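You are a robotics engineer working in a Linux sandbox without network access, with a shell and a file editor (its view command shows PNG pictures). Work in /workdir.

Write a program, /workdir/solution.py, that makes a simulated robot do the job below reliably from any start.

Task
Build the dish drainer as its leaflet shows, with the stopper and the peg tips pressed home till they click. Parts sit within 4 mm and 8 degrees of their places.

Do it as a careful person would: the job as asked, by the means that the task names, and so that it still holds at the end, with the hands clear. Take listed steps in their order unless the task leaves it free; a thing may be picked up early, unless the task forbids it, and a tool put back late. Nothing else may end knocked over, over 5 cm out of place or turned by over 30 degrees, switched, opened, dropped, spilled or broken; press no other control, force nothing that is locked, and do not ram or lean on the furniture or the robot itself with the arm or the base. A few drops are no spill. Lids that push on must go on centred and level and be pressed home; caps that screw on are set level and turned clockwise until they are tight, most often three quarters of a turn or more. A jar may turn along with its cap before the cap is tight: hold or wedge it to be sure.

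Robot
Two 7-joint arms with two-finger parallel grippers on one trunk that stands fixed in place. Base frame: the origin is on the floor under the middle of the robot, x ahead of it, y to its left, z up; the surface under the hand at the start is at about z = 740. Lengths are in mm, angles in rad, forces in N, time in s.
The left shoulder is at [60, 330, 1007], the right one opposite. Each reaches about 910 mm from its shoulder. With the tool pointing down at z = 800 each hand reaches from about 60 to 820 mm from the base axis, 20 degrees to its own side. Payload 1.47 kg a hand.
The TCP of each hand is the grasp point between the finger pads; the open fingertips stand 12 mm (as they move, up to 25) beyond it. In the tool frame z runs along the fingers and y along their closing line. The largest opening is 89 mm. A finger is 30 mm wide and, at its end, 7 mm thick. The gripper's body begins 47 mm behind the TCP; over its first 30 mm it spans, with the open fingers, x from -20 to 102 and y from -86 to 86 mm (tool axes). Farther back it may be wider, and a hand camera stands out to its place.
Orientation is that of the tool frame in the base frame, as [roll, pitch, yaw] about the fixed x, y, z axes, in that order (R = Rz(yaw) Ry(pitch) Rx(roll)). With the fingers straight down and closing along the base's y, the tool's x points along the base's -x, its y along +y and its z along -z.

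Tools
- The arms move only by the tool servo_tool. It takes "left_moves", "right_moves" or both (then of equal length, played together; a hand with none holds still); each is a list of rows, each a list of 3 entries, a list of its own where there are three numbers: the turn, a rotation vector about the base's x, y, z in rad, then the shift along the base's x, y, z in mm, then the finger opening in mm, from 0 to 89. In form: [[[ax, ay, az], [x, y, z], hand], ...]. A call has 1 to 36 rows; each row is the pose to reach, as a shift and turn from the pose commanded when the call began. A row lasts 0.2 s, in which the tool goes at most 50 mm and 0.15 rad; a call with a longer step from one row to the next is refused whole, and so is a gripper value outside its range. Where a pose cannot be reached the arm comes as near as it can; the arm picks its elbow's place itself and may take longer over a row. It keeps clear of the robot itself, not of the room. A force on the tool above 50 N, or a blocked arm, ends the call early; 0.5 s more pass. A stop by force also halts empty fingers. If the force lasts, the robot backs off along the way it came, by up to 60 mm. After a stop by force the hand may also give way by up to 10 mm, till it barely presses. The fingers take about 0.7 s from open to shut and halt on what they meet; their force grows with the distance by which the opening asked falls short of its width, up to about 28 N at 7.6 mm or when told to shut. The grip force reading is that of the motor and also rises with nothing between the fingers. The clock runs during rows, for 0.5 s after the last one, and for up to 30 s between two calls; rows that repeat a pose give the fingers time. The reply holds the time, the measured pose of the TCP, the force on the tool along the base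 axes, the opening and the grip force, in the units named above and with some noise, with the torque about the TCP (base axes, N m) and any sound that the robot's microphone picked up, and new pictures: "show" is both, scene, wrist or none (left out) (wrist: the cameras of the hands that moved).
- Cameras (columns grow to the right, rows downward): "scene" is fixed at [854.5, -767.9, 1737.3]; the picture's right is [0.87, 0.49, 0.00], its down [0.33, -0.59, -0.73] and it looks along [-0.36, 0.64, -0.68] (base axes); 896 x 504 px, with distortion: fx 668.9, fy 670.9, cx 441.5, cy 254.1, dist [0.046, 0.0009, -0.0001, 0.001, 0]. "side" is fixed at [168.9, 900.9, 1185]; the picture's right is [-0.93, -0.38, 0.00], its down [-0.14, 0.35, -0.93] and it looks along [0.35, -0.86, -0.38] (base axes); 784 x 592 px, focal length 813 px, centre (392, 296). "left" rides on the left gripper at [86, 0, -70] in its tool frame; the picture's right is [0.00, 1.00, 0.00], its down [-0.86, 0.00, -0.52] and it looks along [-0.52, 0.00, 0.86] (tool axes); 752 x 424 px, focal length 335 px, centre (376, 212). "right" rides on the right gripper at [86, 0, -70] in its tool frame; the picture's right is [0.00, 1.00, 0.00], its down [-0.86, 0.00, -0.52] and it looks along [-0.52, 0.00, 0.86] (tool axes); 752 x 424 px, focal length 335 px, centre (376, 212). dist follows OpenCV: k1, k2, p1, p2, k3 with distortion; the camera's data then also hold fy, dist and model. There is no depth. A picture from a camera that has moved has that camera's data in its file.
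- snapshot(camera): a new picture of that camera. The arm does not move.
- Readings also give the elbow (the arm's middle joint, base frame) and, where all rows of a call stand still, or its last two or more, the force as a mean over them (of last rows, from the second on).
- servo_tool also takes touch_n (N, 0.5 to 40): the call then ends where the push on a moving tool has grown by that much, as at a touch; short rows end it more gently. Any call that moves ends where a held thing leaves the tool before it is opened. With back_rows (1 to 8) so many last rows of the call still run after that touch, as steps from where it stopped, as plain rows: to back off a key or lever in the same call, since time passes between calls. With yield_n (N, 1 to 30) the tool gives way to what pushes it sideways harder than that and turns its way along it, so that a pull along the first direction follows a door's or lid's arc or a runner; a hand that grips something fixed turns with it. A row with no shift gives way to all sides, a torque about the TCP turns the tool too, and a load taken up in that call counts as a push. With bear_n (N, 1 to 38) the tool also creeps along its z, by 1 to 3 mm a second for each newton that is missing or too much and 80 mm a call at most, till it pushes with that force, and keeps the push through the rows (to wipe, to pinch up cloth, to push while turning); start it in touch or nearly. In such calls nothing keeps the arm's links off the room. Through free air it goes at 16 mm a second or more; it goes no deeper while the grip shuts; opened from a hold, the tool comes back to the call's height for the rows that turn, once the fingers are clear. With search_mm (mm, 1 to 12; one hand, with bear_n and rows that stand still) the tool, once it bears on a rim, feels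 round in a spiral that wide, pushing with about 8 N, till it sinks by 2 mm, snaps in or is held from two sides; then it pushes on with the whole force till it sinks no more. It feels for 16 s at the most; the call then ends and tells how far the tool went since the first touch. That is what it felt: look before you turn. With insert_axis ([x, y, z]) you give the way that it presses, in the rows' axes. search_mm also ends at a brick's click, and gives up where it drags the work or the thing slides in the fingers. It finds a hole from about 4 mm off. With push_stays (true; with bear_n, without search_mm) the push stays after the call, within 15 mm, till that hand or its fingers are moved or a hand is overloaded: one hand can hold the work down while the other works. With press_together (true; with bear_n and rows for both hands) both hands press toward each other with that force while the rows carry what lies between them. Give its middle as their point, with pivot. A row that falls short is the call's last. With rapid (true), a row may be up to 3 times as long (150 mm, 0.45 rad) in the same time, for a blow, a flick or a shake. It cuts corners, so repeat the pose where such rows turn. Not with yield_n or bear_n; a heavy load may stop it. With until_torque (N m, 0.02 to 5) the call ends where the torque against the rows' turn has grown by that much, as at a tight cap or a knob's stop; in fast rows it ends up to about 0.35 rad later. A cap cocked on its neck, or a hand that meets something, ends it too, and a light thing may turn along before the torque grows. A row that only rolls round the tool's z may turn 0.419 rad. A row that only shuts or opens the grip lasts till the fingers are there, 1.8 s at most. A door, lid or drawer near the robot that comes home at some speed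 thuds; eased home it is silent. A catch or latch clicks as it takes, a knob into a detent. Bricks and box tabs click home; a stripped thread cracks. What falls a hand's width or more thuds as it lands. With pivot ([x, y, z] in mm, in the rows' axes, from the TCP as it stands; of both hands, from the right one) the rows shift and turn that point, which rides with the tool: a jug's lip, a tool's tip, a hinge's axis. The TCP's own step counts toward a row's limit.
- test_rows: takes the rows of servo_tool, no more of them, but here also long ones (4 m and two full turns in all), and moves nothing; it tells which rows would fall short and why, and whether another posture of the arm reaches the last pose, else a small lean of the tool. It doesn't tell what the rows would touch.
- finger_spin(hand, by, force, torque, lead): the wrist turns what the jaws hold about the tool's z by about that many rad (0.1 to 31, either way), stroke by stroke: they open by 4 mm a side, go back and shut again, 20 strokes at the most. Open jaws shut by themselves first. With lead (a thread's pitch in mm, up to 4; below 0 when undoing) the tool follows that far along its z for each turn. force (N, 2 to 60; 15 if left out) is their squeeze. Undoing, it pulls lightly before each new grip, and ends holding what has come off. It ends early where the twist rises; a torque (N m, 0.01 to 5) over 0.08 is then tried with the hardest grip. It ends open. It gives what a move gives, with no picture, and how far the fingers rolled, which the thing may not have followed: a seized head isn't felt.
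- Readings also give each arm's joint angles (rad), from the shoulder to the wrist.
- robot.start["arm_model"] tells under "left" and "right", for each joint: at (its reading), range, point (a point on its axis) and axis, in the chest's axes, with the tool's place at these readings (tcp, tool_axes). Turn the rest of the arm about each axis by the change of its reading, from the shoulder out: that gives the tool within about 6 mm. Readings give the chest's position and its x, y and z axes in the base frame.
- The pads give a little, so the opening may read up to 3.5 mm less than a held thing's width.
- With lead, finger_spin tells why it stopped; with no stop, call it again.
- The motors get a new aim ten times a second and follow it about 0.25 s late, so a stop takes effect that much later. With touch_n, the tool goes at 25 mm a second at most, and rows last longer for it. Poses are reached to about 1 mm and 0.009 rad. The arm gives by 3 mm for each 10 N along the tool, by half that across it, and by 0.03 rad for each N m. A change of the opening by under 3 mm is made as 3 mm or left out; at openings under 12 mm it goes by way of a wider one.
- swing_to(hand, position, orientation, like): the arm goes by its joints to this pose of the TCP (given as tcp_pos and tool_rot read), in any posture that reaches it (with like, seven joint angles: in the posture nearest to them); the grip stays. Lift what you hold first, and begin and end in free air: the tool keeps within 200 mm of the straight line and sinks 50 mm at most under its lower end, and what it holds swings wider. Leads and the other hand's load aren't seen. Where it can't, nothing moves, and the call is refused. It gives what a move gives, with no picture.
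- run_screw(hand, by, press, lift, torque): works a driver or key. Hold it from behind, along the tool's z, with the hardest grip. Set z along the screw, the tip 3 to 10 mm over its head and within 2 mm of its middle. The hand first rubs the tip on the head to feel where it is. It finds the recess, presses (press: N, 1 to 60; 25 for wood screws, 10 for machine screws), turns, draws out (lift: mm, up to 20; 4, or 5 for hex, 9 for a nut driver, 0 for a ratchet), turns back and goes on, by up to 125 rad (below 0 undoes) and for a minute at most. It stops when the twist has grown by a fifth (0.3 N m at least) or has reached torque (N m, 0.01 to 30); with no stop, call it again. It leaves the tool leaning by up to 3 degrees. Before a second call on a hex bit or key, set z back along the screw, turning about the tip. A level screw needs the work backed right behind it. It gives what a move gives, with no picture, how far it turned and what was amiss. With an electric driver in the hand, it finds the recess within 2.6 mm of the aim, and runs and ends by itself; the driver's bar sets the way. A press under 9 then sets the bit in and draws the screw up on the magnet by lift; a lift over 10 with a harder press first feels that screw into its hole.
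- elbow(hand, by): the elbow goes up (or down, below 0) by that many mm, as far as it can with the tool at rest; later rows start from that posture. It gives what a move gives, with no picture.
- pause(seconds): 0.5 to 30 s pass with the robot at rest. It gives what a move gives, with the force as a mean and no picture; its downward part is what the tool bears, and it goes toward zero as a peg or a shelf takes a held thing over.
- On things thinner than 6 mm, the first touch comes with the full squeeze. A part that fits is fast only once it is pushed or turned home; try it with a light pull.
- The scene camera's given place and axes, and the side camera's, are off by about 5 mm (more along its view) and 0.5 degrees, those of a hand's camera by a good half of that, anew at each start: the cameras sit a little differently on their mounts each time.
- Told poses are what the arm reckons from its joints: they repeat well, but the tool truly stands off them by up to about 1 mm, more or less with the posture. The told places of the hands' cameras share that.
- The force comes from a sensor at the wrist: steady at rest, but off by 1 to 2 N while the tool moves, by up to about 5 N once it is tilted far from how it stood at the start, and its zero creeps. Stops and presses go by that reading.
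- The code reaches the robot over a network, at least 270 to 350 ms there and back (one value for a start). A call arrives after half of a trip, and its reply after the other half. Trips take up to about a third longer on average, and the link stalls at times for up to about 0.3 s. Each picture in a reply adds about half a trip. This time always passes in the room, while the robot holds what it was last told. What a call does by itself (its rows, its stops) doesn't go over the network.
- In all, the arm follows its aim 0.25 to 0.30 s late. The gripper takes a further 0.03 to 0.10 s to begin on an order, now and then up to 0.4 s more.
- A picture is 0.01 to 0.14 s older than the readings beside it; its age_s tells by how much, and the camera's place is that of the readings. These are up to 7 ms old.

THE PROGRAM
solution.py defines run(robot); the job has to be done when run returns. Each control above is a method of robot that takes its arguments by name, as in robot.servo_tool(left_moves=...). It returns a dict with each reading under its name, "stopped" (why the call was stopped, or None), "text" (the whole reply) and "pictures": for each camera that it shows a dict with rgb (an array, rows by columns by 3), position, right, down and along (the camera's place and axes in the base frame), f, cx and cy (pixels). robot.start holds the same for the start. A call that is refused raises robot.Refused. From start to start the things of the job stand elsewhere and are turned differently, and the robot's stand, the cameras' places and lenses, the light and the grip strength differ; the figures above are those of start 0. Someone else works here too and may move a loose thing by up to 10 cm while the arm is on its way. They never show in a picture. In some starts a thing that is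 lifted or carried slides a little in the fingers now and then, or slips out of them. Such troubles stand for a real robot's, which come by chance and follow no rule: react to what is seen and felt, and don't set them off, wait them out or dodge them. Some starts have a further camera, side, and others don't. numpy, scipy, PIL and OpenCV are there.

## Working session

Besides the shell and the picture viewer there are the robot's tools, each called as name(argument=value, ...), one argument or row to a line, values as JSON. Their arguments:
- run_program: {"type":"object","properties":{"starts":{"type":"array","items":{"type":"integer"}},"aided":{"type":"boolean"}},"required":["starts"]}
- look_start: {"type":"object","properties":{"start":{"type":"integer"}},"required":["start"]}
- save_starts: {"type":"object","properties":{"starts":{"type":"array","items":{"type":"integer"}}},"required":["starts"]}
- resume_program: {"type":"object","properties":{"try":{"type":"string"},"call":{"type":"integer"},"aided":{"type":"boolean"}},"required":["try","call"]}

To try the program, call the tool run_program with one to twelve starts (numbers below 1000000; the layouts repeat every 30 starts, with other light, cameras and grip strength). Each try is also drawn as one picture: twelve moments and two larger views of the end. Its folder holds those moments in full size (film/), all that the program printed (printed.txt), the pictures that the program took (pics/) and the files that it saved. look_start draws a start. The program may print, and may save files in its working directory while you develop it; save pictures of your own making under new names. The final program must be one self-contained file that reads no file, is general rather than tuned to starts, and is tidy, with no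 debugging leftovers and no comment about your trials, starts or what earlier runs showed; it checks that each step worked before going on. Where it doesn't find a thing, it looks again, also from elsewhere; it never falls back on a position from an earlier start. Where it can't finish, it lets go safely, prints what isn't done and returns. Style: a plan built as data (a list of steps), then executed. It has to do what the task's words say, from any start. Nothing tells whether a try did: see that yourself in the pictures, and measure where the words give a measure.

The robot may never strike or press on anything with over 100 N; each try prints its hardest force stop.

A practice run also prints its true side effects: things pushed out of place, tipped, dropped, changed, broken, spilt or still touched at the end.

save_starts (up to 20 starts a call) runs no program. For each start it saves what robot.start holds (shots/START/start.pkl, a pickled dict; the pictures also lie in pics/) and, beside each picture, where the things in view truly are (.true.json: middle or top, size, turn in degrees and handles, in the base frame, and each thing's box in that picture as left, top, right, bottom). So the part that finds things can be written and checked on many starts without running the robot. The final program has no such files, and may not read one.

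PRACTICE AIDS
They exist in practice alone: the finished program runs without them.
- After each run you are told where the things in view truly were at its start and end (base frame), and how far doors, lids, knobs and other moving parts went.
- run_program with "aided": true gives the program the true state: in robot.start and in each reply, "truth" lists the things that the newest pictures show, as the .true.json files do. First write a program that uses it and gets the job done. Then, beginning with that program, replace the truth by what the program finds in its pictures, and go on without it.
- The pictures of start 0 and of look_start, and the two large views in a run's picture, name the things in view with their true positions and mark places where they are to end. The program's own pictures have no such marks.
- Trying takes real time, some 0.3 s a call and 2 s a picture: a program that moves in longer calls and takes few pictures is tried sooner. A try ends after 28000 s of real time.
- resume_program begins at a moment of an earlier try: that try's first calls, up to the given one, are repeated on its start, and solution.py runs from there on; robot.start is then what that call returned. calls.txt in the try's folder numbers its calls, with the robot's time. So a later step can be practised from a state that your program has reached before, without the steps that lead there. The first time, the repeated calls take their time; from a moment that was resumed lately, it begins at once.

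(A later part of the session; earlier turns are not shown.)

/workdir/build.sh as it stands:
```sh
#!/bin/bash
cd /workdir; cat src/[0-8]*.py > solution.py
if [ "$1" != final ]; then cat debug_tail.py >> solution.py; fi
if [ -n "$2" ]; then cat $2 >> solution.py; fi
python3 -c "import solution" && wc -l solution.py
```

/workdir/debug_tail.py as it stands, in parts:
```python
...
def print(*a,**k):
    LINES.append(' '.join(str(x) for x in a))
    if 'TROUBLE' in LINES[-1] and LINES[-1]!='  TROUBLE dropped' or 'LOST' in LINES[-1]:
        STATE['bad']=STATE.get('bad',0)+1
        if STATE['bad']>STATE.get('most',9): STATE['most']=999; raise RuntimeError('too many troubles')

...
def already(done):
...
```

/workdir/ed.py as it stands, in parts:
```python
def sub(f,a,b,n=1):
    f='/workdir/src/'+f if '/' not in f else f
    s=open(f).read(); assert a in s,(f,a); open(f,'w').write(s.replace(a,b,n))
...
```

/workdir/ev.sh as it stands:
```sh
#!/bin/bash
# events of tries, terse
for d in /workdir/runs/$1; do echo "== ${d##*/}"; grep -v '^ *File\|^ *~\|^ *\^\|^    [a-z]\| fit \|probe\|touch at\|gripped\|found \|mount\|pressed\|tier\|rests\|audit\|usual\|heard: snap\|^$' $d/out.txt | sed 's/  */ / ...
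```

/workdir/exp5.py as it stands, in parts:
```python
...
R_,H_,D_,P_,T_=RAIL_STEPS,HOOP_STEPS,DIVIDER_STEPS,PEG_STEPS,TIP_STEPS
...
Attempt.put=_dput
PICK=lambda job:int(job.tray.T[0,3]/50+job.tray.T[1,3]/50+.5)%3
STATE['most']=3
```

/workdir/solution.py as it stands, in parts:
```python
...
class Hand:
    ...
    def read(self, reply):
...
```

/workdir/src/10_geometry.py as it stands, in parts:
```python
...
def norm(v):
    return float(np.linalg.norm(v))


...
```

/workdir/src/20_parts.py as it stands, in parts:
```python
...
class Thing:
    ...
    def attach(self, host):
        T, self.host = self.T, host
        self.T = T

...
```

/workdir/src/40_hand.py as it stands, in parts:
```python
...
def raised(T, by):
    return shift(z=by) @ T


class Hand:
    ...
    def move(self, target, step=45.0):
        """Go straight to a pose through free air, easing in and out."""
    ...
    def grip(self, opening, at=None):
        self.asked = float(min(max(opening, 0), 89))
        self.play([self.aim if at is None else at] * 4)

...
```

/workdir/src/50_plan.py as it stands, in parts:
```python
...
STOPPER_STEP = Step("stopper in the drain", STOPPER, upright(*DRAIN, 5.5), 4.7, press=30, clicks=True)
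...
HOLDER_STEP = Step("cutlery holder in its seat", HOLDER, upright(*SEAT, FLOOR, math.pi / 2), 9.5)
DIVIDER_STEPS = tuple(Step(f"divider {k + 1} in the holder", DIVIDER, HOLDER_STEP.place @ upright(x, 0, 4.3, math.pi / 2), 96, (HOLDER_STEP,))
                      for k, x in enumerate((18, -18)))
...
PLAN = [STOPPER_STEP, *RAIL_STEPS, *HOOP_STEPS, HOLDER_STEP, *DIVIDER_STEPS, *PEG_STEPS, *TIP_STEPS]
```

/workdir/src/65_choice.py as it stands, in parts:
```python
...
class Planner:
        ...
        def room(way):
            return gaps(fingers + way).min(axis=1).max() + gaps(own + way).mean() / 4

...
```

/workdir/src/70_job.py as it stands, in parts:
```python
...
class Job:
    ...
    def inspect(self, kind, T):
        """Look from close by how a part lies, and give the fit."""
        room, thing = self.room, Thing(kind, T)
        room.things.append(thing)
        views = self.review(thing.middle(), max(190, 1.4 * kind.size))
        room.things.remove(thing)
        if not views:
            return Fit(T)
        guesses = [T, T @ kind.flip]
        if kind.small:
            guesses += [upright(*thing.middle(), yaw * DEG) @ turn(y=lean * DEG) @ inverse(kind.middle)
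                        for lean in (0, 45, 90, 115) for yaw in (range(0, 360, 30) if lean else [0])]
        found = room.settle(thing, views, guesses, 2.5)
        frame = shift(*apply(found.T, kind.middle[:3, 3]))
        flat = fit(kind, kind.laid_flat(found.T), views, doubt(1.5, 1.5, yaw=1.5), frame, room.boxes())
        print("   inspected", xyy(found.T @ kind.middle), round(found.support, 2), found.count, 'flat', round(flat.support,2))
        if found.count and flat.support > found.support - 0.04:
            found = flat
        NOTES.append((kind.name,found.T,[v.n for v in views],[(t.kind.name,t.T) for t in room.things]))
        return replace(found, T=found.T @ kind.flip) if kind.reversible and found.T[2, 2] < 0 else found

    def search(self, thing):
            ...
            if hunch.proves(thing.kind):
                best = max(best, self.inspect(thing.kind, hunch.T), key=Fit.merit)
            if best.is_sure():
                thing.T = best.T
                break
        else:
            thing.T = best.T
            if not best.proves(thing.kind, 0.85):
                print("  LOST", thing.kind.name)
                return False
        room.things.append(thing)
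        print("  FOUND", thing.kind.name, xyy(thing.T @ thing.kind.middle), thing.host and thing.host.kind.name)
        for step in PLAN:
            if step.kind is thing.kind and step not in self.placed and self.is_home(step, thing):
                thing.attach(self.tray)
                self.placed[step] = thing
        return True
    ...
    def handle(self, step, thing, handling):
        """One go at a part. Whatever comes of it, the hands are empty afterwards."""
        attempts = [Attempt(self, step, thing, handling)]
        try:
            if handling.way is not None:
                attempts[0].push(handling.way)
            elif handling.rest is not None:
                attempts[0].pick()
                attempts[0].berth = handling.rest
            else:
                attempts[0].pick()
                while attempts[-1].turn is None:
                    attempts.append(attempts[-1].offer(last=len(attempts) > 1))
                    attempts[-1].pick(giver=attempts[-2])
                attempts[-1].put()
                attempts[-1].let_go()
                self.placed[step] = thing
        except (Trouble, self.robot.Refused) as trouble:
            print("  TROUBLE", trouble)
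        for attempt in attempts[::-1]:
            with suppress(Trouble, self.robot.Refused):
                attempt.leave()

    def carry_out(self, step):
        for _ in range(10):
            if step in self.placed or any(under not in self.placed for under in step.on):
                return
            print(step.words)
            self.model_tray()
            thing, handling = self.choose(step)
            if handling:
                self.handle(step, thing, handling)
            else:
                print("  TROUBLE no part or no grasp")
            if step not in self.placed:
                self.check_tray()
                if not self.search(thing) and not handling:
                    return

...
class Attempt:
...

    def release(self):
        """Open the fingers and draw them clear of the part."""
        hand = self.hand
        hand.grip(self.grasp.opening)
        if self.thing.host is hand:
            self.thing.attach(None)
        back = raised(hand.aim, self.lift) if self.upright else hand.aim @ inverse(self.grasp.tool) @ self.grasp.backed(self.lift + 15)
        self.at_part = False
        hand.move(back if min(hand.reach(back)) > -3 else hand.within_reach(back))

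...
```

```bash
cd /workdir && cat ed.py; grep "found stopper" runs/026_start25/out.txt; cat > e.py <<'EOF'
from ed import *
sub('70_job','''    def release(self):
        """Open the fingers and draw them clear of the part."""
        hand = self.hand
        hand.grip(self.grasp.opening)
        if self.thing.host is hand:
            self.thing.attach(None)
''','''    def release(self):
        """Open the fingers and draw them clear of the part."""
        hand = self.hand
        hand.grip(self.grasp.opening)
        if self.thing.host is hand:
            self.thing.attach(None)
            if not self.upright:
                hand.move(raised(hand.aim, 4))
''')
EOF
python3 e.py
```

```text
def sub(f,a,b,n=1):
    f='/workdir/src/'+f if '/' not in f else f
    s=open(f).read(); assert a in s,(f,a); open(f,'w').write(s.replace(a,b,n))
def cut(f,a,b,new):
    f='/workdir/src/'+f if '/' not in f else f
    s=open(f).read(); i=s.index(a); j=s.index(b,i) if b else len(s); open(f,'w').write(s[:i]+new+s[j:])
  found stopper [ 563.7 -218.4  740.3   -0.     0. ]Traceback (most recent call last):
  File "/workdir/e.py", line 2, in <module>
    sub('70_job','''    def release(self):
    ~~~^^^^^^^^^^^^^^^^^^^^^^^^^^^^^^^^^^^
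            """Open the fingers and draw them clear of the part."""
            ^^^^^^^^^^^^^^^^^^^^^^^^^^^^^^^^^^^^^^^^^^^^^^^^^^^^^^^
    ...<11 lines>...
                    hand.move(raised(hand.aim, 4))
                    ^^^^^^^^^^^^^^^^^^^^^^^^^^^^^^
    ''')
    ^^^^
  File "/workdir/ed.py", line 3, in sub
    s=open(f).read(); assert a in s,(f,a); open(f,'w').write(s.replace(a,b,n))
      ~~~~^^^
FileNotFoundError: [Errno 2] No such file or directory: '/workdir/src/70_job'
```

```bash
cd /workdir && sed -i "s/'70_job'/'70_job.py'/" e.py && python3 e.py && cat > exp6.py <<'EOF'
PLAN[:]=[STOPPER_STEP]; STATE['most']=4
_s3=Job.survey
def _survey3(self):
    _s3(self); self.room.berths=[b for b in self.room.berths if norm(b[:2]-(609,-92))>20]+[np.array([563.7,-218.4,740.])]
Job.survey=_survey3
EOF
./build.sh dbg exp6.py
```

```text
2157 solution.py
```

resume_program(
  try="026_start25",
  call=145,
)

```text
start 25: the program ran to its end; ended at 1070 s after 349 calls; force stops 0; side effects: none; picture: runs/031_start25/film.png
truly, at the start (base frame, mm): bamboo rail middle [475.0, 247.0, 750.0], turned -100.0 degrees; bamboo rail middle [505.0, -66.0, 750.0], turned -84.0 degrees; plate hoop middle [588.0, 360.0, 794.0], turned -7.0 degrees; plate hoop middle [624.0, 356.0, 794.0], turned -7.0 degrees; plate hoop middle [659.0, 351.0, 794.0], turned -7.0 degrees; plate hoop middle [695.0, 347.0, 794.0], turned -7.0 degrees; plate hoop middle [731.0, 342.0, 794.0], turned -7.0 degrees; plate hoop middle [767.0, 338.0, 794.0], turned -7.0 degrees; glass peg middle [743.0, -283.0, 801.0], turned 91.0 degrees; glass peg middle [698.0, -284.0, 801.0], turned 91.0 degrees; glass peg middle [653.0, -284.0, 801.0], turned 91.0 degrees; cream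 cutlery holder middle [684.0, -186.0, 790.0], turned -71.0 degrees; divider middle [787.0, -283.0, 800.0], turned -89.0 degrees; divider middle [832.0, -282.0, 800.0], turned -89.0 degrees; peg tip middle [896.0, -133.0, 750.0], turned -41.0 degrees; peg tip middle [515.0, 114.0, 750.0], turned 94.0 degrees
truly, at the end (base frame, mm): bamboo rail middle [475.0, 247.0, 750.0], turned -100.0 degrees; bamboo rail middle [505.0, -66.0, 750.0], turned -84.0 degrees; plate hoop middle [588.0, 360.0, 794.0], turned -7.0 degrees; plate hoop middle [624.0, 356.0, 794.0], turned -7.0 degrees; plate hoop middle [659.0, 351.0, 794.0], turned -7.0 degrees; plate hoop middle [695.0, 347.0, 794.0], turned -7.0 degrees; plate hoop middle [731.0, 342.0, 794.0], turned -7.0 degrees; plate hoop middle [767.0, 338.0, 794.0], turned -7.0 degrees; glass peg middle [743.0, -283.0, 801.0], turned 91.0 degrees; glass peg middle [698.0, -284.0, 801.0], turned 91.0 degrees; glass peg middle [653.0, -284.0, 801.0], turned 91.0 degrees; cream cutlery holder middle [684.0, -186.0, 790.0], turned -71.0 degrees; divider middle [787.0, -283.0, 800.0], turned -89.0 degrees; divider middle [832.0, -282.0, 800.0], turned -89.0 degrees; peg tip middle [896.0, -133.0, 750.0], turned -41.0 degrees; peg tip middle [515.0, 114.0, 750.0], turned 94.0 degrees
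 cpu 65.7 calls 346 undone [] 1 troubles
```

```bash
cd /workdir; ./ev.sh '031*' 130 3000
```

```text
== 031_start25
stopper| TROUBLE the stopper is not where it was| tray [651.8 64.9 739.9 -90. 0.1] 0.91 2105| inspected [609. -92.5 755.8 56.9 115.4] 0.9 188 flat 0.5| FOUND stopper [609. -92.5 755.8 56.9 115.4] None|stopper| pick left RELAY [ 563.7 -218.4 753. 87.6 90. ] [-18.4 1. -9. 176.8 30. ] 43.3 -116 pass| tray [651.5 64.7 739.9 -90. 0.1] 0.9 2087| #190 TEST right hand  joint 1, 6 at its end | inspected [ 581.7 -218.5 750.6 150.6 113.8] 0.88 169 flat 0.54| FOUND stopper [ 581.7 -218.5 750.6 150.6 113.8] None|stopper| pick right RELAY [ 563.7 -218.4 748.5 34.9 60. ] [-21.6 4.5 1.2 168.3 60. ] 27.0 -2 pass| tray [651.7 64.9 740. -90. 0.1] 0.92 2102| inspected [ 558.9 -219.7 751.7 61.1 4. ] 0.92 153 flat 0.92| FOUND stopper [ 558.7 -220. 751.9 61. 0. ] None|stopper| tray [651.7 65.1 740.3 -90. 0.1] 0.91 1929|The dish drainer is built.|cpu 65.7 calls 346|
```

```bash
cd /workdir && cat > exp6.py <<'EOF'
PLAN[:]=[HOLDER_STEP,*DIVIDER_STEPS]; STATE['most']=5; already([HOLDER_STEP])
EOF
./build.sh dbg exp6.py
```

```text
2153 solution.py
```

resume_program(
  try="025_start3",
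  call=116,
)

```text
start 3: the program ran to its end; ended at 1207 s after 409 calls; force stops 0; side effects: none; picture: runs/032_start3/film.png
truly, at the start (base frame, mm): bamboo rail middle [358.0, 226.0, 750.0], turned -86.0 degrees; bamboo rail middle [301.0, -114.0, 750.0], turned -96.0 degrees; plate hoop middle [417.0, 323.0, 794.0], turned -1.0 degrees; plate hoop middle [453.0, 323.0, 794.0], turned -1.0 degrees; plate hoop middle [489.0, 322.0, 794.0], turned -1.0 degrees; plate hoop middle [525.0, 322.0, 794.0], turned -1.0 degrees; plate hoop middle [561.0, 321.0, 794.0], turned -1.0 degrees; plate hoop middle [597.0, 321.0, 794.0], turned -1.0 degrees; glass peg middle [428.0, -337.0, 801.0], turned 93.0 degrees; glass peg middle [383.0, -339.0, 801.0], turned 93.0 degrees; glass peg middle [338.0, -341.0, 801.0], turned 93.0 degrees; cream cutlery holder middle [600.0, -214.0, 790.0], turned -86.0 degrees; divider middle [472.0, -335.0, 800.0], turned -87.0 degrees; divider middle [517.0, -333.0, 800.0], turned -87.0 degrees; peg tip middle [321.0, 62.0, 750.0], turned 133.0 degrees; peg tip middle [375.0, -434.0, 750.0], turned -83.0 degrees
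truly, at the end (base frame, mm): bamboo rail middle [358.0, 226.0, 750.0], turned -86.0 degrees; bamboo rail middle [301.0, -114.0, 750.0], turned -96.0 degrees; plate hoop middle [417.0, 323.0, 794.0], turned -1.0 degrees; plate hoop middle [453.0, 323.0, 794.0], turned -1.0 degrees; plate hoop middle [489.0, 322.0, 794.0], turned -1.0 degrees; plate hoop middle [525.0, 322.0, 794.0], turned -1.0 degrees; plate hoop middle [561.0, 321.0, 794.0], turned -1.0 degrees; plate hoop middle [597.0, 321.0, 794.0], turned -1.0 degrees; glass peg middle [428.0, -337.0, 801.0], turned 93.0 degrees; glass peg middle [383.0, -339.0, 801.0], turned 93.0 degrees; glass peg middle [338.0, -341.0, 801.0], turned 93.0 degrees; cream cutlery holder middle [545.0, -126.0, 795.0], turned -90.0 degrees; divider middle [527.0, -125.0, 805.0], turned 90.0 degrees; divider middle [563.0, -126.0, 805.0], turned 90.0 degrees; peg tip middle [321.0, 62.0, 750.0], turned 133.0 degrees; peg tip middle [375.0, -434.0, 750.0], turned -83.0 degrees
 cpu 101.1 calls 406 undone [] 2 troubles
```

```bash
cd /workdir; ./ev.sh '032*' 130 3500
```

```text
== 032_start3
divider 1| TROUBLE the fingers did not close| tray [501.9 15.2 739.9 -89.8 0. ] 0.74 2536| inspected [ 439.6 -265.7 741.8 -86.1 90.7] 0.93 418 flat 0.92| FOUND divider [ 439.7 -265.7 741.8 93.8 90. ] None|divider 1|divider 2| pick left PUSH [99. 7. 0.] [ 0. 23.7 -19. -90. 90. ] 25.8 4 pass| tray [502. 15.3 740.2 -89.8 0. ] 0.76 2460| inspected [ 536.2 -260.5 741.9 -86.1 90.1] 0.9 663 flat 0.9| FOUND divider [ 536.2 -260.5 741.9 93.9 90. ] None|divider 2| pick right ODD [ 0. 21.8 96. 0. 90. ] 8.9 4 pass| TROUBLE the fingers did not close| tray [502. 15.1 740.3 -89.8 0. ] 0.74 2462| inspected [ 536.3 -262.2 741.5 -86.7 90.1] 0.9 665 flat 0.9|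 FOUND divider [ 536.3 -262.2 741.5 93.3 90. ] None|divider 2| pick right ODD [ 0. 26.2 91.2 90. 60. ] 11.0 3 pass| odd [-0. -0.2 0.1 0. -1.2 -0.5] 0.95 124| afresh 1 [-1.9 -0.1 2.8 0. 0.2 0. ] 0.9 0.79| afresh 1 [-2.1 -0.1 8.4 0. 0.9 -0. ] 0.88 0.79| tray [502.1 15.2 740.5 -89.8 0. ] 0.79 2336|The dish drainer is built.|cpu 101.1 calls 406|
```

```bash
cd /workdir && cat > e.py <<'EOF'
from ed import *
import re
for f in ('60_room.py','70_job.py'):
    p='/workdir/src/'+f; out=[]
    for l in open(p).read().split('\n'):
        s=l.strip()
        if (s.startswith('print("  ') and 'TROUBLE' not in s and 'LOST' not in s) or s.startswith('NOTES.append'): l+='  #D'
        out.append(l)
    open(p,'w').write('\n'.join(out))
sub('70_job.py','print("  TROUBLE", trouble)','print(f"  Setback: {trouble}.")')
sub('70_job.py','print("  TROUBLE no part or no grasp")','print(f"  Setback: there is no {step.kind.name} that can be taken.")')
sub('70_job.py','print("  LOST", thing.kind.name)','print(f"  Setback: the {thing.kind.name} is nowhere to be seen.")')
s=open('/workdir/debug_tail.py').read()
s=s.replace("LINES.append(' '.join(str(x) for x in a))","LINES.append(' '.join(str(x) for x in a).replace('Setback:','TROUBLE').replace('dropped.','dropped'))")
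open('/workdir/debug_tail.py','w').write(s)
EOF
python3 e.py; cat > build.sh <<'EOF'
#!/bin/bash
cd /workdir
if [ "$1" = final ]; then cat src/[0-8]*.py | grep -v '  #D$' > solution.py; else cat src/[0-8]*.py debug_tail.py > solution.py; fi
if [ -n "$2" ]; then cat $2 >> solution.py; fi
python3 -c "import solution" && wc -l solution.py
EOF
./build.sh final; grep -n "print(\|xyy\|NOTES" solution.py; cp solution.py final_v1.py
python3 - <<'EOF'
s=open('/workdir/exp5.py').read()
i=s.index('SETS='); j=s.index('_sv2=')
s=s[:i]+"SETS=[([STOPPER_STEP,*P_,*T_],[STOPPER_STEP,P_[1],T_[0],T_[2]])]\n"+s[j:]
s=s[:s.index('PICK=lambda')]+"PICK=lambda job:0\nSTATE['most']=6\n"
open('/workdir/exp7.py','w').write(s)
EOF
./build.sh dbg exp7.py
```

```text
2054 solution.py
1721:                print(f"  Setback: the {thing.kind.name} is nowhere to be seen.")
1768:            print(f"  Setback: {trouble}.")
1777:            print(step.words)
1783:                print(f"  Setback: there is no {step.kind.name} that can be taken.")
2049:        print(f"Stopped: {trouble}.")
2054:    print(f"Not done: {'; '.join(undone)}." if undone else "The dish drainer is built.")
2179 solution.py
```

run_program(
  starts=[7,20,21,27,28,29],
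)

```text
start 7: the program ran to its end; ended at 2130 s after 1035 calls; force stops 4, the hardest at 64 N; side effects: none; picture: runs/033_start7/film.png
truly, at the start (base frame, mm): bamboo rail middle [255.0, 272.0, 750.0], turned -82.0 degrees; bamboo rail middle [298.0, 39.0, 750.0], turned -82.0 degrees; plate hoop middle [347.0, 400.0, 794.0], turned -1.0 degrees; plate hoop middle [383.0, 399.0, 794.0], turned -1.0 degrees; plate hoop middle [419.0, 398.0, 794.0], turned -1.0 degrees; plate hoop middle [455.0, 397.0, 794.0], turned -1.0 degrees; plate hoop middle [491.0, 397.0, 794.0], turned -1.0 degrees; plate hoop middle [527.0, 396.0, 794.0], turned -1.0 degrees; glass peg middle [452.0, -225.0, 801.0], turned 90.0 degrees; glass peg middle [407.0, -225.0, 801.0], turned 90.0 degrees; glass peg middle [362.0, -225.0, 801.0], turned 90.0 degrees; cream cutlery holder middle [477.0, -127.0, 790.0], turned 69.0 degrees; divider middle [496.0, -225.0, 800.0], turned -90.0 degrees; divider middle [541.0, -225.0, 800.0], turned -90.0 degrees; peg tip middle [234.0, -70.0, 750.0], turned -70.0 degrees; peg tip middle [354.0, -290.0, 750.0], turned -131.0 degrees
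truly, at the end (base frame, mm): bamboo rail middle [255.0, 272.0, 750.0], turned -82.0 degrees; bamboo rail middle [298.0, 39.0, 750.0], turned -82.0 degrees; plate hoop middle [347.0, 400.0, 794.0], turned -1.0 degrees; plate hoop middle [383.0, 399.0, 794.0], turned -1.0 degrees; plate hoop middle [419.0, 398.0, 794.0], turned -1.0 degrees; plate hoop middle [455.0, 397.0, 794.0], turned -1.0 degrees; plate hoop middle [491.0, 397.0, 794.0], turned -1.0 degrees; plate hoop middle [527.0, 396.0, 794.0], turned -1.0 degrees; glass peg middle [380.0, 40.0, 802.0], turned 120.0 degrees; glass peg middle [452.0, 40.0, 802.0], turned 133.0 degrees; glass peg middle [523.0, 40.0, 802.0], turned 121.0 degrees; cream cutlery holder middle [477.0, -127.0, 790.0], turned 69.0 degrees; divider middle [495.0, -225.0, 800.0], turned -90.0 degrees; divider middle [541.0, -225.0, 800.0], turned -90.0 degrees; peg tip middle [523.0, 40.0, 858.0], turned -3.0 degrees; peg tip middle [452.0, 40.0, 858.0], turned -40.0 degrees
RuntimeError('too many troubles') cpu 188.0 calls 1035 undone ['tip 3 on '] 11 troubles

start 20: the program ran to its end; ended at 1578 s after 743 calls; force stops 0; side effects: none; picture: runs/033_start20/film.png
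truly, at the start (base frame, mm): bamboo rail middle [426.0, 233.0, 750.0], turned 111.0 degrees; bamboo rail middle [437.0, -18.0, 750.0], turned 94.0 degrees; plate hoop middle [555.0, 331.0, 794.0], turned 6.0 degrees; plate hoop middle [591.0, 335.0, 794.0], turned 6.0 degrees; plate hoop middle [626.0, 338.0, 794.0], turned 6.0 degrees; plate hoop middle [662.0, 342.0, 794.0], turned 6.0 degrees; plate hoop middle [698.0, 346.0, 794.0], turned 6.0 degrees; plate hoop middle [734.0, 349.0, 794.0], turned 6.0 degrees; glass peg middle [566.0, -280.0, 801.0], turned 94.0 degrees; glass peg middle [521.0, -283.0, 801.0], turned 94.0 degrees; glass peg middle [476.0, -286.0, 801.0], turned 94.0 degrees; cream cutlery holder middle [536.0, -187.0, 790.0], turned 89.0 degrees; divider middle [609.0, -277.0, 800.0], turned -86.0 degrees; divider middle [654.0, -274.0, 800.0], turned -86.0 degrees; peg tip middle [397.0, -348.0, 750.0], turned -43.0 degrees; peg tip middle [442.0, -363.0, 750.0], turned -49.0 degrees
truly, at the end (base frame, mm): bamboo rail middle [426.0, 233.0, 750.0], turned 111.0 degrees; bamboo rail middle [437.0, -18.0, 750.0], turned 94.0 degrees; plate hoop middle [555.0, 331.0, 794.0], turned 6.0 degrees; plate hoop middle [591.0, 335.0, 794.0], turned 6.0 degrees; plate hoop middle [626.0, 338.0, 794.0], turned 6.0 degrees; plate hoop middle [662.0, 342.0, 794.0], turned 6.0 degrees; plate hoop middle [698.0, 346.0, 794.0], turned 6.0 degrees; plate hoop middle [734.0, 349.0, 794.0], turned 6.0 degrees; glass peg middle [530.0, -10.0, 802.0], turned 120.0 degrees; glass peg middle [602.0, -10.0, 802.0], turned 101.0 degrees; glass peg middle [674.0, -10.0, 802.0], turned 120.0 degrees; cream cutlery holder middle [536.0, -186.0, 790.0], turned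 89.0 degrees; divider middle [611.0, -277.0, 800.0], turned -86.0 degrees; divider middle [655.0, -274.0, 800.0], turned -86.0 degrees; peg tip middle [508.0, -227.0, 751.0], turned -5.0 degrees; peg tip middle [674.0, -10.0, 858.0], turned -79.0 degrees
RuntimeError('too many troubles') cpu 201.1 calls 743 undone ['tip 3 on '] 10 troubles

start 21: the program ran to its end; ended at 1667 s after 789 calls; force stops 0; side effects: none; picture: runs/033_start21/film.png
truly, at the start (base frame, mm): bamboo rail middle [333.0, 276.0, 750.0], turned 72.0 degrees; bamboo rail middle [337.0, -166.0, 750.0], turned -93.0 degrees; plate hoop middle [449.0, 279.0, 794.0], turned 6.0 degrees; plate hoop middle [485.0, 283.0, 794.0], turned 6.0 degrees; plate hoop middle [521.0, 286.0, 794.0], turned 6.0 degrees; plate hoop middle [556.0, 290.0, 794.0], turned 6.0 degrees; plate hoop middle [592.0, 294.0, 794.0], turned 6.0 degrees; plate hoop middle [628.0, 298.0, 794.0], turned 6.0 degrees; glass peg middle [492.0, -329.0, 801.0], turned 84.0 degrees; glass peg middle [447.0, -324.0, 801.0], turned 84.0 degrees; glass peg middle [402.0, -320.0, 801.0], turned 84.0 degrees; cream cutlery holder middle [547.0, -230.0, 790.0], turned -90.0 degrees; divider middle [536.0, -333.0, 800.0], turned -96.0 degrees; divider middle [580.0, -337.0, 800.0], turned -96.0 degrees; peg tip middle [442.0, -206.0, 750.0], turned 100.0 degrees; peg tip middle [288.0, -160.0, 750.0], turned -46.0 degrees
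truly, at the end (base frame, mm): bamboo rail middle [333.0, 276.0, 750.0], turned 72.0 degrees; bamboo rail middle [337.0, -166.0, 750.0], turned -93.0 degrees; plate hoop middle [449.0, 279.0, 794.0], turned 6.0 degrees; plate hoop middle [485.0, 283.0, 794.0], turned 6.0 degrees; plate hoop middle [521.0, 286.0, 794.0], turned 6.0 degrees; plate hoop middle [556.0, 290.0, 794.0], turned 6.0 degrees; plate hoop middle [592.0, 294.0, 794.0], turned 6.0 degrees; plate hoop middle [628.0, 298.0, 794.0], turned 6.0 degrees; glass peg middle [501.0, -60.0, 802.0], turned 123.0 degrees; glass peg middle [430.0, -60.0, 802.0], turned -89.0 degrees; glass peg middle [573.0, -60.0, 802.0], turned 103.0 degrees; cream cutlery holder middle [547.0, -230.0, 790.0], turned -90.0 degrees; divider middle [536.0, -333.0, 800.0], turned -96.0 degrees; divider middle [581.0, -337.0, 800.0], turned -96.0 degrees; peg tip middle [501.0, -60.0, 858.0], turned 119.0 degrees; peg tip middle [573.0, -60.0, 858.0], turned -19.0 degrees
 cpu 151.1 calls 789 undone [] 6 troubles

start 27: the program ran to its end; ended at 1769 s after 859 calls; force stops 0; side effects: none; picture: runs/033_start27/film.png
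truly, at the start (base frame, mm): bamboo rail middle [330.0, 212.0, 750.0], turned 91.0 degrees; bamboo rail middle [322.0, -106.0, 750.0], turned -72.0 degrees; plate hoop middle [443.0, 277.0, 794.0], turned 10.0 degrees; plate hoop middle [479.0, 283.0, 794.0], turned 10.0 degrees; plate hoop middle [514.0, 289.0, 794.0], turned 10.0 degrees; plate hoop middle [550.0, 295.0, 794.0], turned 10.0 degrees; plate hoop middle [585.0, 301.0, 794.0], turned 10.0 degrees; plate hoop middle [621.0, 307.0, 794.0], turned 10.0 degrees; glass peg middle [515.0, -362.0, 801.0], turned 92.0 degrees; glass peg middle [470.0, -363.0, 801.0], turned 92.0 degrees; glass peg middle [425.0, -365.0, 801.0], turned 92.0 degrees; cream cutlery holder middle [471.0, -256.0, 790.0], turned -79.0 degrees; divider middle [558.0, -361.0, 800.0], turned -88.0 degrees; divider middle [603.0, -360.0, 800.0], turned -88.0 degrees; peg tip middle [368.0, -262.0, 750.0], turned 136.0 degrees; peg tip middle [301.0, -294.0, 750.0], turned 10.0 degrees
truly, at the end (base frame, mm): bamboo rail middle [330.0, 212.0, 750.0], turned 91.0 degrees; bamboo rail middle [322.0, -106.0, 750.0], turned -72.0 degrees; plate hoop middle [443.0, 277.0, 794.0], turned 10.0 degrees; plate hoop middle [479.0, 283.0, 794.0], turned 10.0 degrees; plate hoop middle [514.0, 289.0, 794.0], turned 10.0 degrees; plate hoop middle [550.0, 295.0, 794.0], turned 10.0 degrees; plate hoop middle [585.0, 301.0, 794.0], turned 10.0 degrees; plate hoop middle [621.0, 307.0, 794.0], turned 10.0 degrees; glass peg middle [430.0, -58.0, 802.0], turned 120.0 degrees; glass peg middle [502.0, -58.0, 802.0], turned 47.0 degrees; glass peg middle [574.0, -58.0, 802.0], turned 119.0 degrees; cream cutlery holder middle [471.0, -256.0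, 790.0], turned -79.0 degrees; divider middle [560.0, -361.0, 800.0], turned -88.0 degrees; divider middle [605.0, -360.0, 800.0], turned -88.0 degrees; peg tip middle [502.0, -58.0, 858.0], turned 151.0 degrees; peg tip middle [574.0, -58.0, 858.0], turned 16.0 degrees
 cpu 140.3 calls 859 undone [] 7 troubles

start 28: the program ran to its end; ended at 1811 s after 852 calls; force stops 0; side effects: none; picture: runs/033_start28/film.png
truly, at the start (base frame, mm): bamboo rail middle [321.0, 247.0, 750.0], turned -95.0 degrees; bamboo rail middle [315.0, -66.0, 750.0], turned -103.0 degrees; plate hoop middle [415.0, 363.0, 794.0], turned -12.0 degrees; plate hoop middle [451.0, 355.0, 794.0], turned -12.0 degrees; plate hoop middle [486.0, 348.0, 794.0], turned -12.0 degrees; plate hoop middle [521.0, 340.0, 794.0], turned -12.0 degrees; plate hoop middle [556.0, 332.0, 794.0], turned -12.0 degrees; plate hoop middle [591.0, 325.0, 794.0], turned -12.0 degrees; glass peg middle [493.0, -292.0, 801.0], turned 94.0 degrees; glass peg middle [448.0, -295.0, 801.0], turned 94.0 degrees; glass peg middle [403.0, -299.0, 801.0], turned 94.0 degrees; cream cutlery holder middle [443.0, -194.0, 790.0], turned -88.0 degrees; divider middle [536.0, -289.0, 800.0], turned -86.0 degrees; divider middle [581.0, -286.0, 800.0], turned -86.0 degrees; peg tip middle [351.0, 90.0, 750.0], turned -154.0 degrees; peg tip middle [418.0, -376.0, 750.0], turned 5.0 degrees
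truly, at the end (base frame, mm): bamboo rail middle [321.0, 247.0, 750.0], turned -95.0 degrees; bamboo rail middle [315.0, -66.0, 750.0], turned -103.0 degrees; plate hoop middle [415.0, 363.0, 794.0], turned -12.0 degrees; plate hoop middle [451.0, 355.0, 794.0], turned -12.0 degrees; plate hoop middle [486.0, 348.0, 794.0], turned -12.0 degrees; plate hoop middle [521.0, 340.0, 794.0], turned -12.0 degrees; plate hoop middle [556.0, 332.0, 794.0], turned -12.0 degrees; plate hoop middle [591.0, 325.0, 794.0], turned -12.0 degrees; glass peg middle [502.0, -10.0, 802.0], turned 100.0 degrees; glass peg middle [419.0, -345.0, 746.0], turned 101.0 degrees; glass peg middle [574.0, -9.0, 802.0], turned 120.0 degrees; cream cutlery holder middle [443.0, -194.0, 790.0], turned -88.0 degrees; divider middle [537.0, -289.0, 800.0], turned -86.0 degrees; divider middle [582.0, -285.0, 800.0], turned -86.0 degrees; peg tip middle [351.0, 90.0, 750.0], turned -154.0 degrees; peg tip middle [418.0, -377.0, 750.0], turned 5.0 degrees
RuntimeError('too many troubles') cpu 131.7 calls 852 undone ['peg 3 in ', 'tip 1 on ', 'tip 2 on ', 'tip 3 on '] 9 troubles

start 29: the program ran to its end; ended at 1227 s after 571 calls; force stops 0; side effects: none; picture: runs/033_start29/film.png
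truly, at the start (base frame, mm): bamboo rail middle [395.0, 292.0, 750.0], turned -85.0 degrees; bamboo rail middle [390.0, 43.0, 750.0], turned -81.0 degrees; plate hoop middle [512.0, 425.0, 794.0], turned -4.0 degrees; plate hoop middle [548.0, 422.0, 794.0], turned -4.0 degrees; plate hoop middle [584.0, 420.0, 794.0], turned -4.0 degrees; plate hoop middle [620.0, 417.0, 794.0], turned -4.0 degrees; plate hoop middle [656.0, 414.0, 794.0], turned -4.0 degrees; plate hoop middle [692.0, 411.0, 794.0], turned -4.0 degrees; glass peg middle [645.0, -255.0, 801.0], turned 89.0 degrees; glass peg middle [600.0, -255.0, 801.0], turned 89.0 degrees; glass peg middle [555.0, -254.0, 801.0], turned 89.0 degrees; cream cutlery holder middle [501.0, -129.0, 790.0], turned -94.0 degrees; divider middle [689.0, -255.0, 800.0], turned -91.0 degrees; divider middle [734.0, -256.0, 800.0], turned -91.0 degrees; peg tip middle [327.0, 201.0, 750.0], turned 114.0 degrees; peg tip middle [386.0, -109.0, 750.0], turned 154.0 degrees
truly, at the end (base frame, mm): bamboo rail middle [395.0, 292.0, 750.0], turned -85.0 degrees; bamboo rail middle [390.0, 43.0, 750.0], turned -81.0 degrees; plate hoop middle [512.0, 425.0, 794.0], turned -4.0 degrees; plate hoop middle [548.0, 422.0, 794.0], turned -4.0 degrees; plate hoop middle [584.0, 420.0, 794.0], turned -4.0 degrees; plate hoop middle [620.0, 417.0, 794.0], turned -4.0 degrees; plate hoop middle [656.0, 414.0, 794.0], turned -4.0 degrees; plate hoop middle [692.0, 411.0, 794.0], turned -4.0 degrees; glass peg middle [480.0, 40.0, 802.0], turned 117.0 degrees; glass peg middle [552.0, 40.0, 802.0], turned 157.0 degrees; glass peg middle [624.0, 40.0, 802.0], turned 106.0 degrees; cream cutlery holder middle [501.0, -129.0,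 790.0], turned -94.0 degrees; divider middle [690.0, -256.0, 800.0], turned -90.0 degrees; divider middle [735.0, -256.0, 800.0], turned -90.0 degrees; peg tip middle [624.0, 40.0, 858.0], turned -151.0 degrees; peg tip middle [552.0, 40.0, 858.0], turned 121.0 degrees
 cpu 104.2 calls 571 undone [] 4 troubles
```

```bash
cd /workdir; ./ev.sh '033*' 90 2500 | sed 's/| tray \[[^|]*//g; s/| inspected [^|]*//g'
```

```text
== 033_start20
stopper| INJECT drop 5 23| | FOUND stopper [ 394.5 -132.4 753. 0. 0. ] None|stopper|peg 1|peg 2| INJECT drop 1 35| | FOUND peg [ 520.6 -283.6 801.2 3.8 0. ] peg block|peg 2|peg 3|tip 1| #313 heard: thud| INJECT drop 24 51| | FOUND tip [ 507.7 -227.9 749.5 115. 142.8] None|tip 1|tip 2|tip 3| TROUBLE there is no tip that can be taken.| FOUND tip [ 507.9 -227.8 749.1 93.9 142.5] None|tip 3| TROUBLE there is no tip that can be taken.| FOUND tip [ 508.1 -227.9 749.9 113.7 141.8] None|tip 3| TROUBLE there is no tip that can be taken.| FOUND tip [ 508.2 -227.6 752.3 115.4 144.1] None|tip 3| TROUBLE there is no tip that can be taken.| FOUND tip [ 507.7 -227.9 749.6 90.9 142.9] None|tip 3| TROUBLE there is no tip that can be taken.| FOUND tip [ 507.8 -227.9 749.5 93.8 142.6] None|tip 3| TROUBLE there is no tip that can be taken.| FOUND tip [ 508.2 -227.7 749.3 112.3 142.7] None|tip 3| TROUBLE there is no tip that can be taken.|cpu 201.1 calls 743|

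== 033_start21
stopper| INJECT drop 2 26| | FOUND stopper [345.7 41.3 753.2 27.1 0. ] None|stopper| afresh 0 [ 0.1 -0.3 0.1 0. 0.1 0. ] 0.77 0.8|peg 1| afresh 1 [ 0.7 -0.5 0.4 -0.1 -0.4 0. ] 0.89 0.93| afresh 1 [ 1.4 -0.4 -0.1 -0. -1. -0. ] 0.87 0.92|peg 2| INJECT drop 1 29| | FOUND peg [ 431.2 -222.3 747.9 -159.1 90. ] None|peg 2|peg 3| pick left ODD [-23.2 0. 44. 180. 135. ] 19.9 -69 pass| odd [0.2 0.6 0.5 2.8 0.3 3.2] 0.87 68|tip 1| INJECT drop 0 32| | FOUND tip [ 286.9 -159. 752.1 -0. 0. ] None|tip 1|tip 2|tip 3| #522 heard: thud| INJECT drop 20 31| | FOUND tip [ 518.4 -138.9 758.5 -179.7 0. ] None|tip 3| TROUBLE it is not clear how the tip sits| FOUND tip [ 518.2 -139.5 758.1 121. 0. ] None|tip 3| TROUBLE it is not clear how the tip sits| FOUND tip [ 516.9 -139.6 757.9 -120.1 0. ] None|tip 3| afresh 0 [-4.3 -0.1 6.9 0. -1.7 -0. ] 0.52 0.63|The dish drainer is built.|cpu 151.1 calls 789|

== 033_start27
stopper| #88 heard: thud| INJECT drop 7 37| | FOUND stopper [ 338.9 -329.4 753.2 179.9 0. ] None|stopper| TROUBLE the stopper is not where it was.| FOUND stopper [ 310.2 -424.2 753.6 0. 0. ] None|stopper| afresh 0 [ 0. -0.2 0.8 0. -0.5 -0. ] 0.88 0.87|peg 1|peg 2| #297 heard: thud| INJECT drop 19 37| | FOUND peg [ 488.3 -192.6 798.4 -0. 0. ] None|peg 2|peg 3|tip 1| INJECT drop 37 42| | FOUND tip [545.6 -84.9 756.2 0. 0. ] None|tip 1| TROUBLE it is not clear how the tip sits| FOUND tip [546.4 -81.4 756.1 44.7 0. ] None|tip 1| TROUBLE the fingers met something.| FOUND tip [546.3 -81.3 756.4 150.4 0. ] None|tip 1| afresh 0 [-3.8 -0.1 8.9 0. -0.5 0. ] 0.62 0.75|tip 2| afresh 0 [-0.7 -0.2 1. 0. -0.3 0. ] 0.54 0.64|tip 3| #734 heard: thud| INJECT drop 16 26| | FOUND tip [ 513.2 -134.2 757.5 -59.7 0. ] None|tip 3| FOUND tip [429.7 -57.7 858.3 -89.8 0.9] tray|The dish drainer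 is built.|cpu 140.3 calls 859|

== 033_start28
stopper| INJECT drop 15 28| | FOUND stopper [551. -60.3 756.1 89.8 119.9] None|stopper| pick left RELAY [ 707.2 -132.7 748.7 -37.4 60. ] [ -20.9 -0.3 4.4 -179.1 75. ] 27.9 -92 p| #162 STOP: stopped in row 16 (left hand): the held thing left the tool; the commanded pos| FOUND stopper [ 772.9 -152.2 751.1 -7.6 113.8] None|stopper| pick right RELAY [ 707.2 -132.7 748.7 -158.2 60. ] [-17.7 0.7 12.4 177.6 120. ] 23.9 -2 p| FOUND stopper [ 711.4 -130.9 752.6 89.4 0. ] None|stopper|peg 1|peg 2| #355 heard: thud| INJECT drop 6 35| | FOUND peg [ 426.1 -356. 746.1 -70.4 90. ] None|peg 2|peg 3| pick right PUSH [-39. 2. 0.] [ 19.2 -25.8 -4.7 -90. 90. ] 21.4 -93 pass| TROUBLE the fingers met something.| FOUND peg [ 426. -356. 746.1 -70.4 90. ] None|peg 3| pick right PUSH [-39. 2. 0.] [ 19.2 -25.8 -4.7 90. 90. ] 31.5 87 pass| TROUBLE the fingers met something.| FOUND peg [ 426.2 -356. 745.5 -70.5 90. ] None|peg 3| pick right PUSH [-39. 2. 0.] [ 27.2 -25.8 -4.7 -90. 90. ] 42.0 -3 pass| FOUND peg [ 419.8 -344.9 745.8 -78.9 90. ] None|peg 3| TROUBLE there is no peg that can be taken.| FOUND peg [ 419.8 -345.1 746. -79. 90. ] None|peg 3| TROUBLE there is no peg that can be taken.| FOUND peg [ 420. -345. 745.8 -78.9 90. ] None|peg 3| TROUBLE there is no peg that can be taken.| FOUND peg [ 419.5 -345.1 745.7 -78.9 90. ] None|peg 3| TROUBLE there is no peg that can be taken.

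== 033_start29
stopper| #86 heard: thud| INJECT drop 9 38| | FOUND stopper [ 405.6 -178.4 752.1 58.2 0. ] None|stopper|peg 1|peg 2| INJECT drop 17 30| | FOUND peg [ 639. 13.1 759.8 -108.2 99.7] None|peg 2| pick right ODD [-19.1 0.3 8.2 179.1 60. ] 6.9 77 pass| odd [-0.1 -0.2 1.1 0. 0.3 0. ] 0.92 181|peg 3|tip 1| #356 heard: thud| INJECT drop 26 39| | FOUND tip [524.1 93.5 755.4 150.4 0. ] None|tip 1|tip 2|tip 3| #474 heard: thud| INJECT drop 6 32| | FOUND tip [ 702.4 87.6 750.7 -179.7 0. ] None|tip 3|The dish drainer is built.|cpu 104.2 calls 571|

== 033_start7
stopper| INJECT drop 1 18| | FOUND stopper [ 263.8 -142.3 749.9 0. 0. ] None|stopper|peg 1|peg 2| INJECT drop 21 27| | FOUND peg [422.6 2.6 802.5 0.2 0. ] None|peg 2|peg 3|tip 1| INJECT drop 3 37| | FOUND tip [234.1 -70.6 748.9 150.1 0. ] None|tip 1|tip 2| afresh 0 [ 0.4 -0.1 -0.9 0. 0.2 0. ] 0.86 0.92|tip 3| INJECT drop 2 54| | FOUND tip [ 489.7 -309.1 750.3 -98.2 74.9] None|tip 3| pick right RELAY [ 262.7 -144.6 740.2 -90.4 0. ] [-13.9 0.5 29.3 177.8 150. ] 16.0 73 pas| TROUBLE the fingers met something.| FOUND tip [ 490.3 -309. 749.5 -98.1 74.7] None|tip 3| pick right RELAY [ 262.7 -144.6 740.2 -90.3 0. ] [-14.6 0.6 29.5 177.8 150. ] 21.0 73 pas| TROUBLE the fingers met something.| FOUND tip [ 491.5 -307.9 749.8 -96.5 75. ] None|tip 3| pick right RELAY [234.1 -70.5 747. 58.8 50. ] [-17.4 0.5 21.2 -1.7 130. ] 27.9 -103 pass| FOUND tip [246.4 -62.7 746.8 145.2 90. ] None|tip 3| pick left RELAY [ 262.7 -144.6 745. -64.4 15. ] [-21.5 0.9 15.6 -2.4 105. ] 21.2 55 pass| TROUBLE the right hand fell short of its aim.| #754 TEST left hand  the arm would meet the other arm; short by 58.0 mm and 0.0 rad; no c| #758 TEST left hand  the arm would meet the other arm; short by 55.0 mm and 0.0 rad; no c| #766 STOP: stopped in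 row 3 (left hand): the force| FOUND tip [246.4 -62.8 746.9 145.4 90. ] None|tip 3| pick left RELAY [234.1 -70.5 744.6 113.5 30. ] [-22.5 0. 18.8 180. 120. ] 21.3 -125 pass| TROUBLE the right hand fell short of its aim.| #828 TEST left hand  the arm would meet the other arm; short by 58.0 mm and 0.0 rad; no c| #832 TEST left hand  the arm would meet the other arm; short by 56.0 mm and 0.0 rad; no c| #840 STOP: stopped in ro
```

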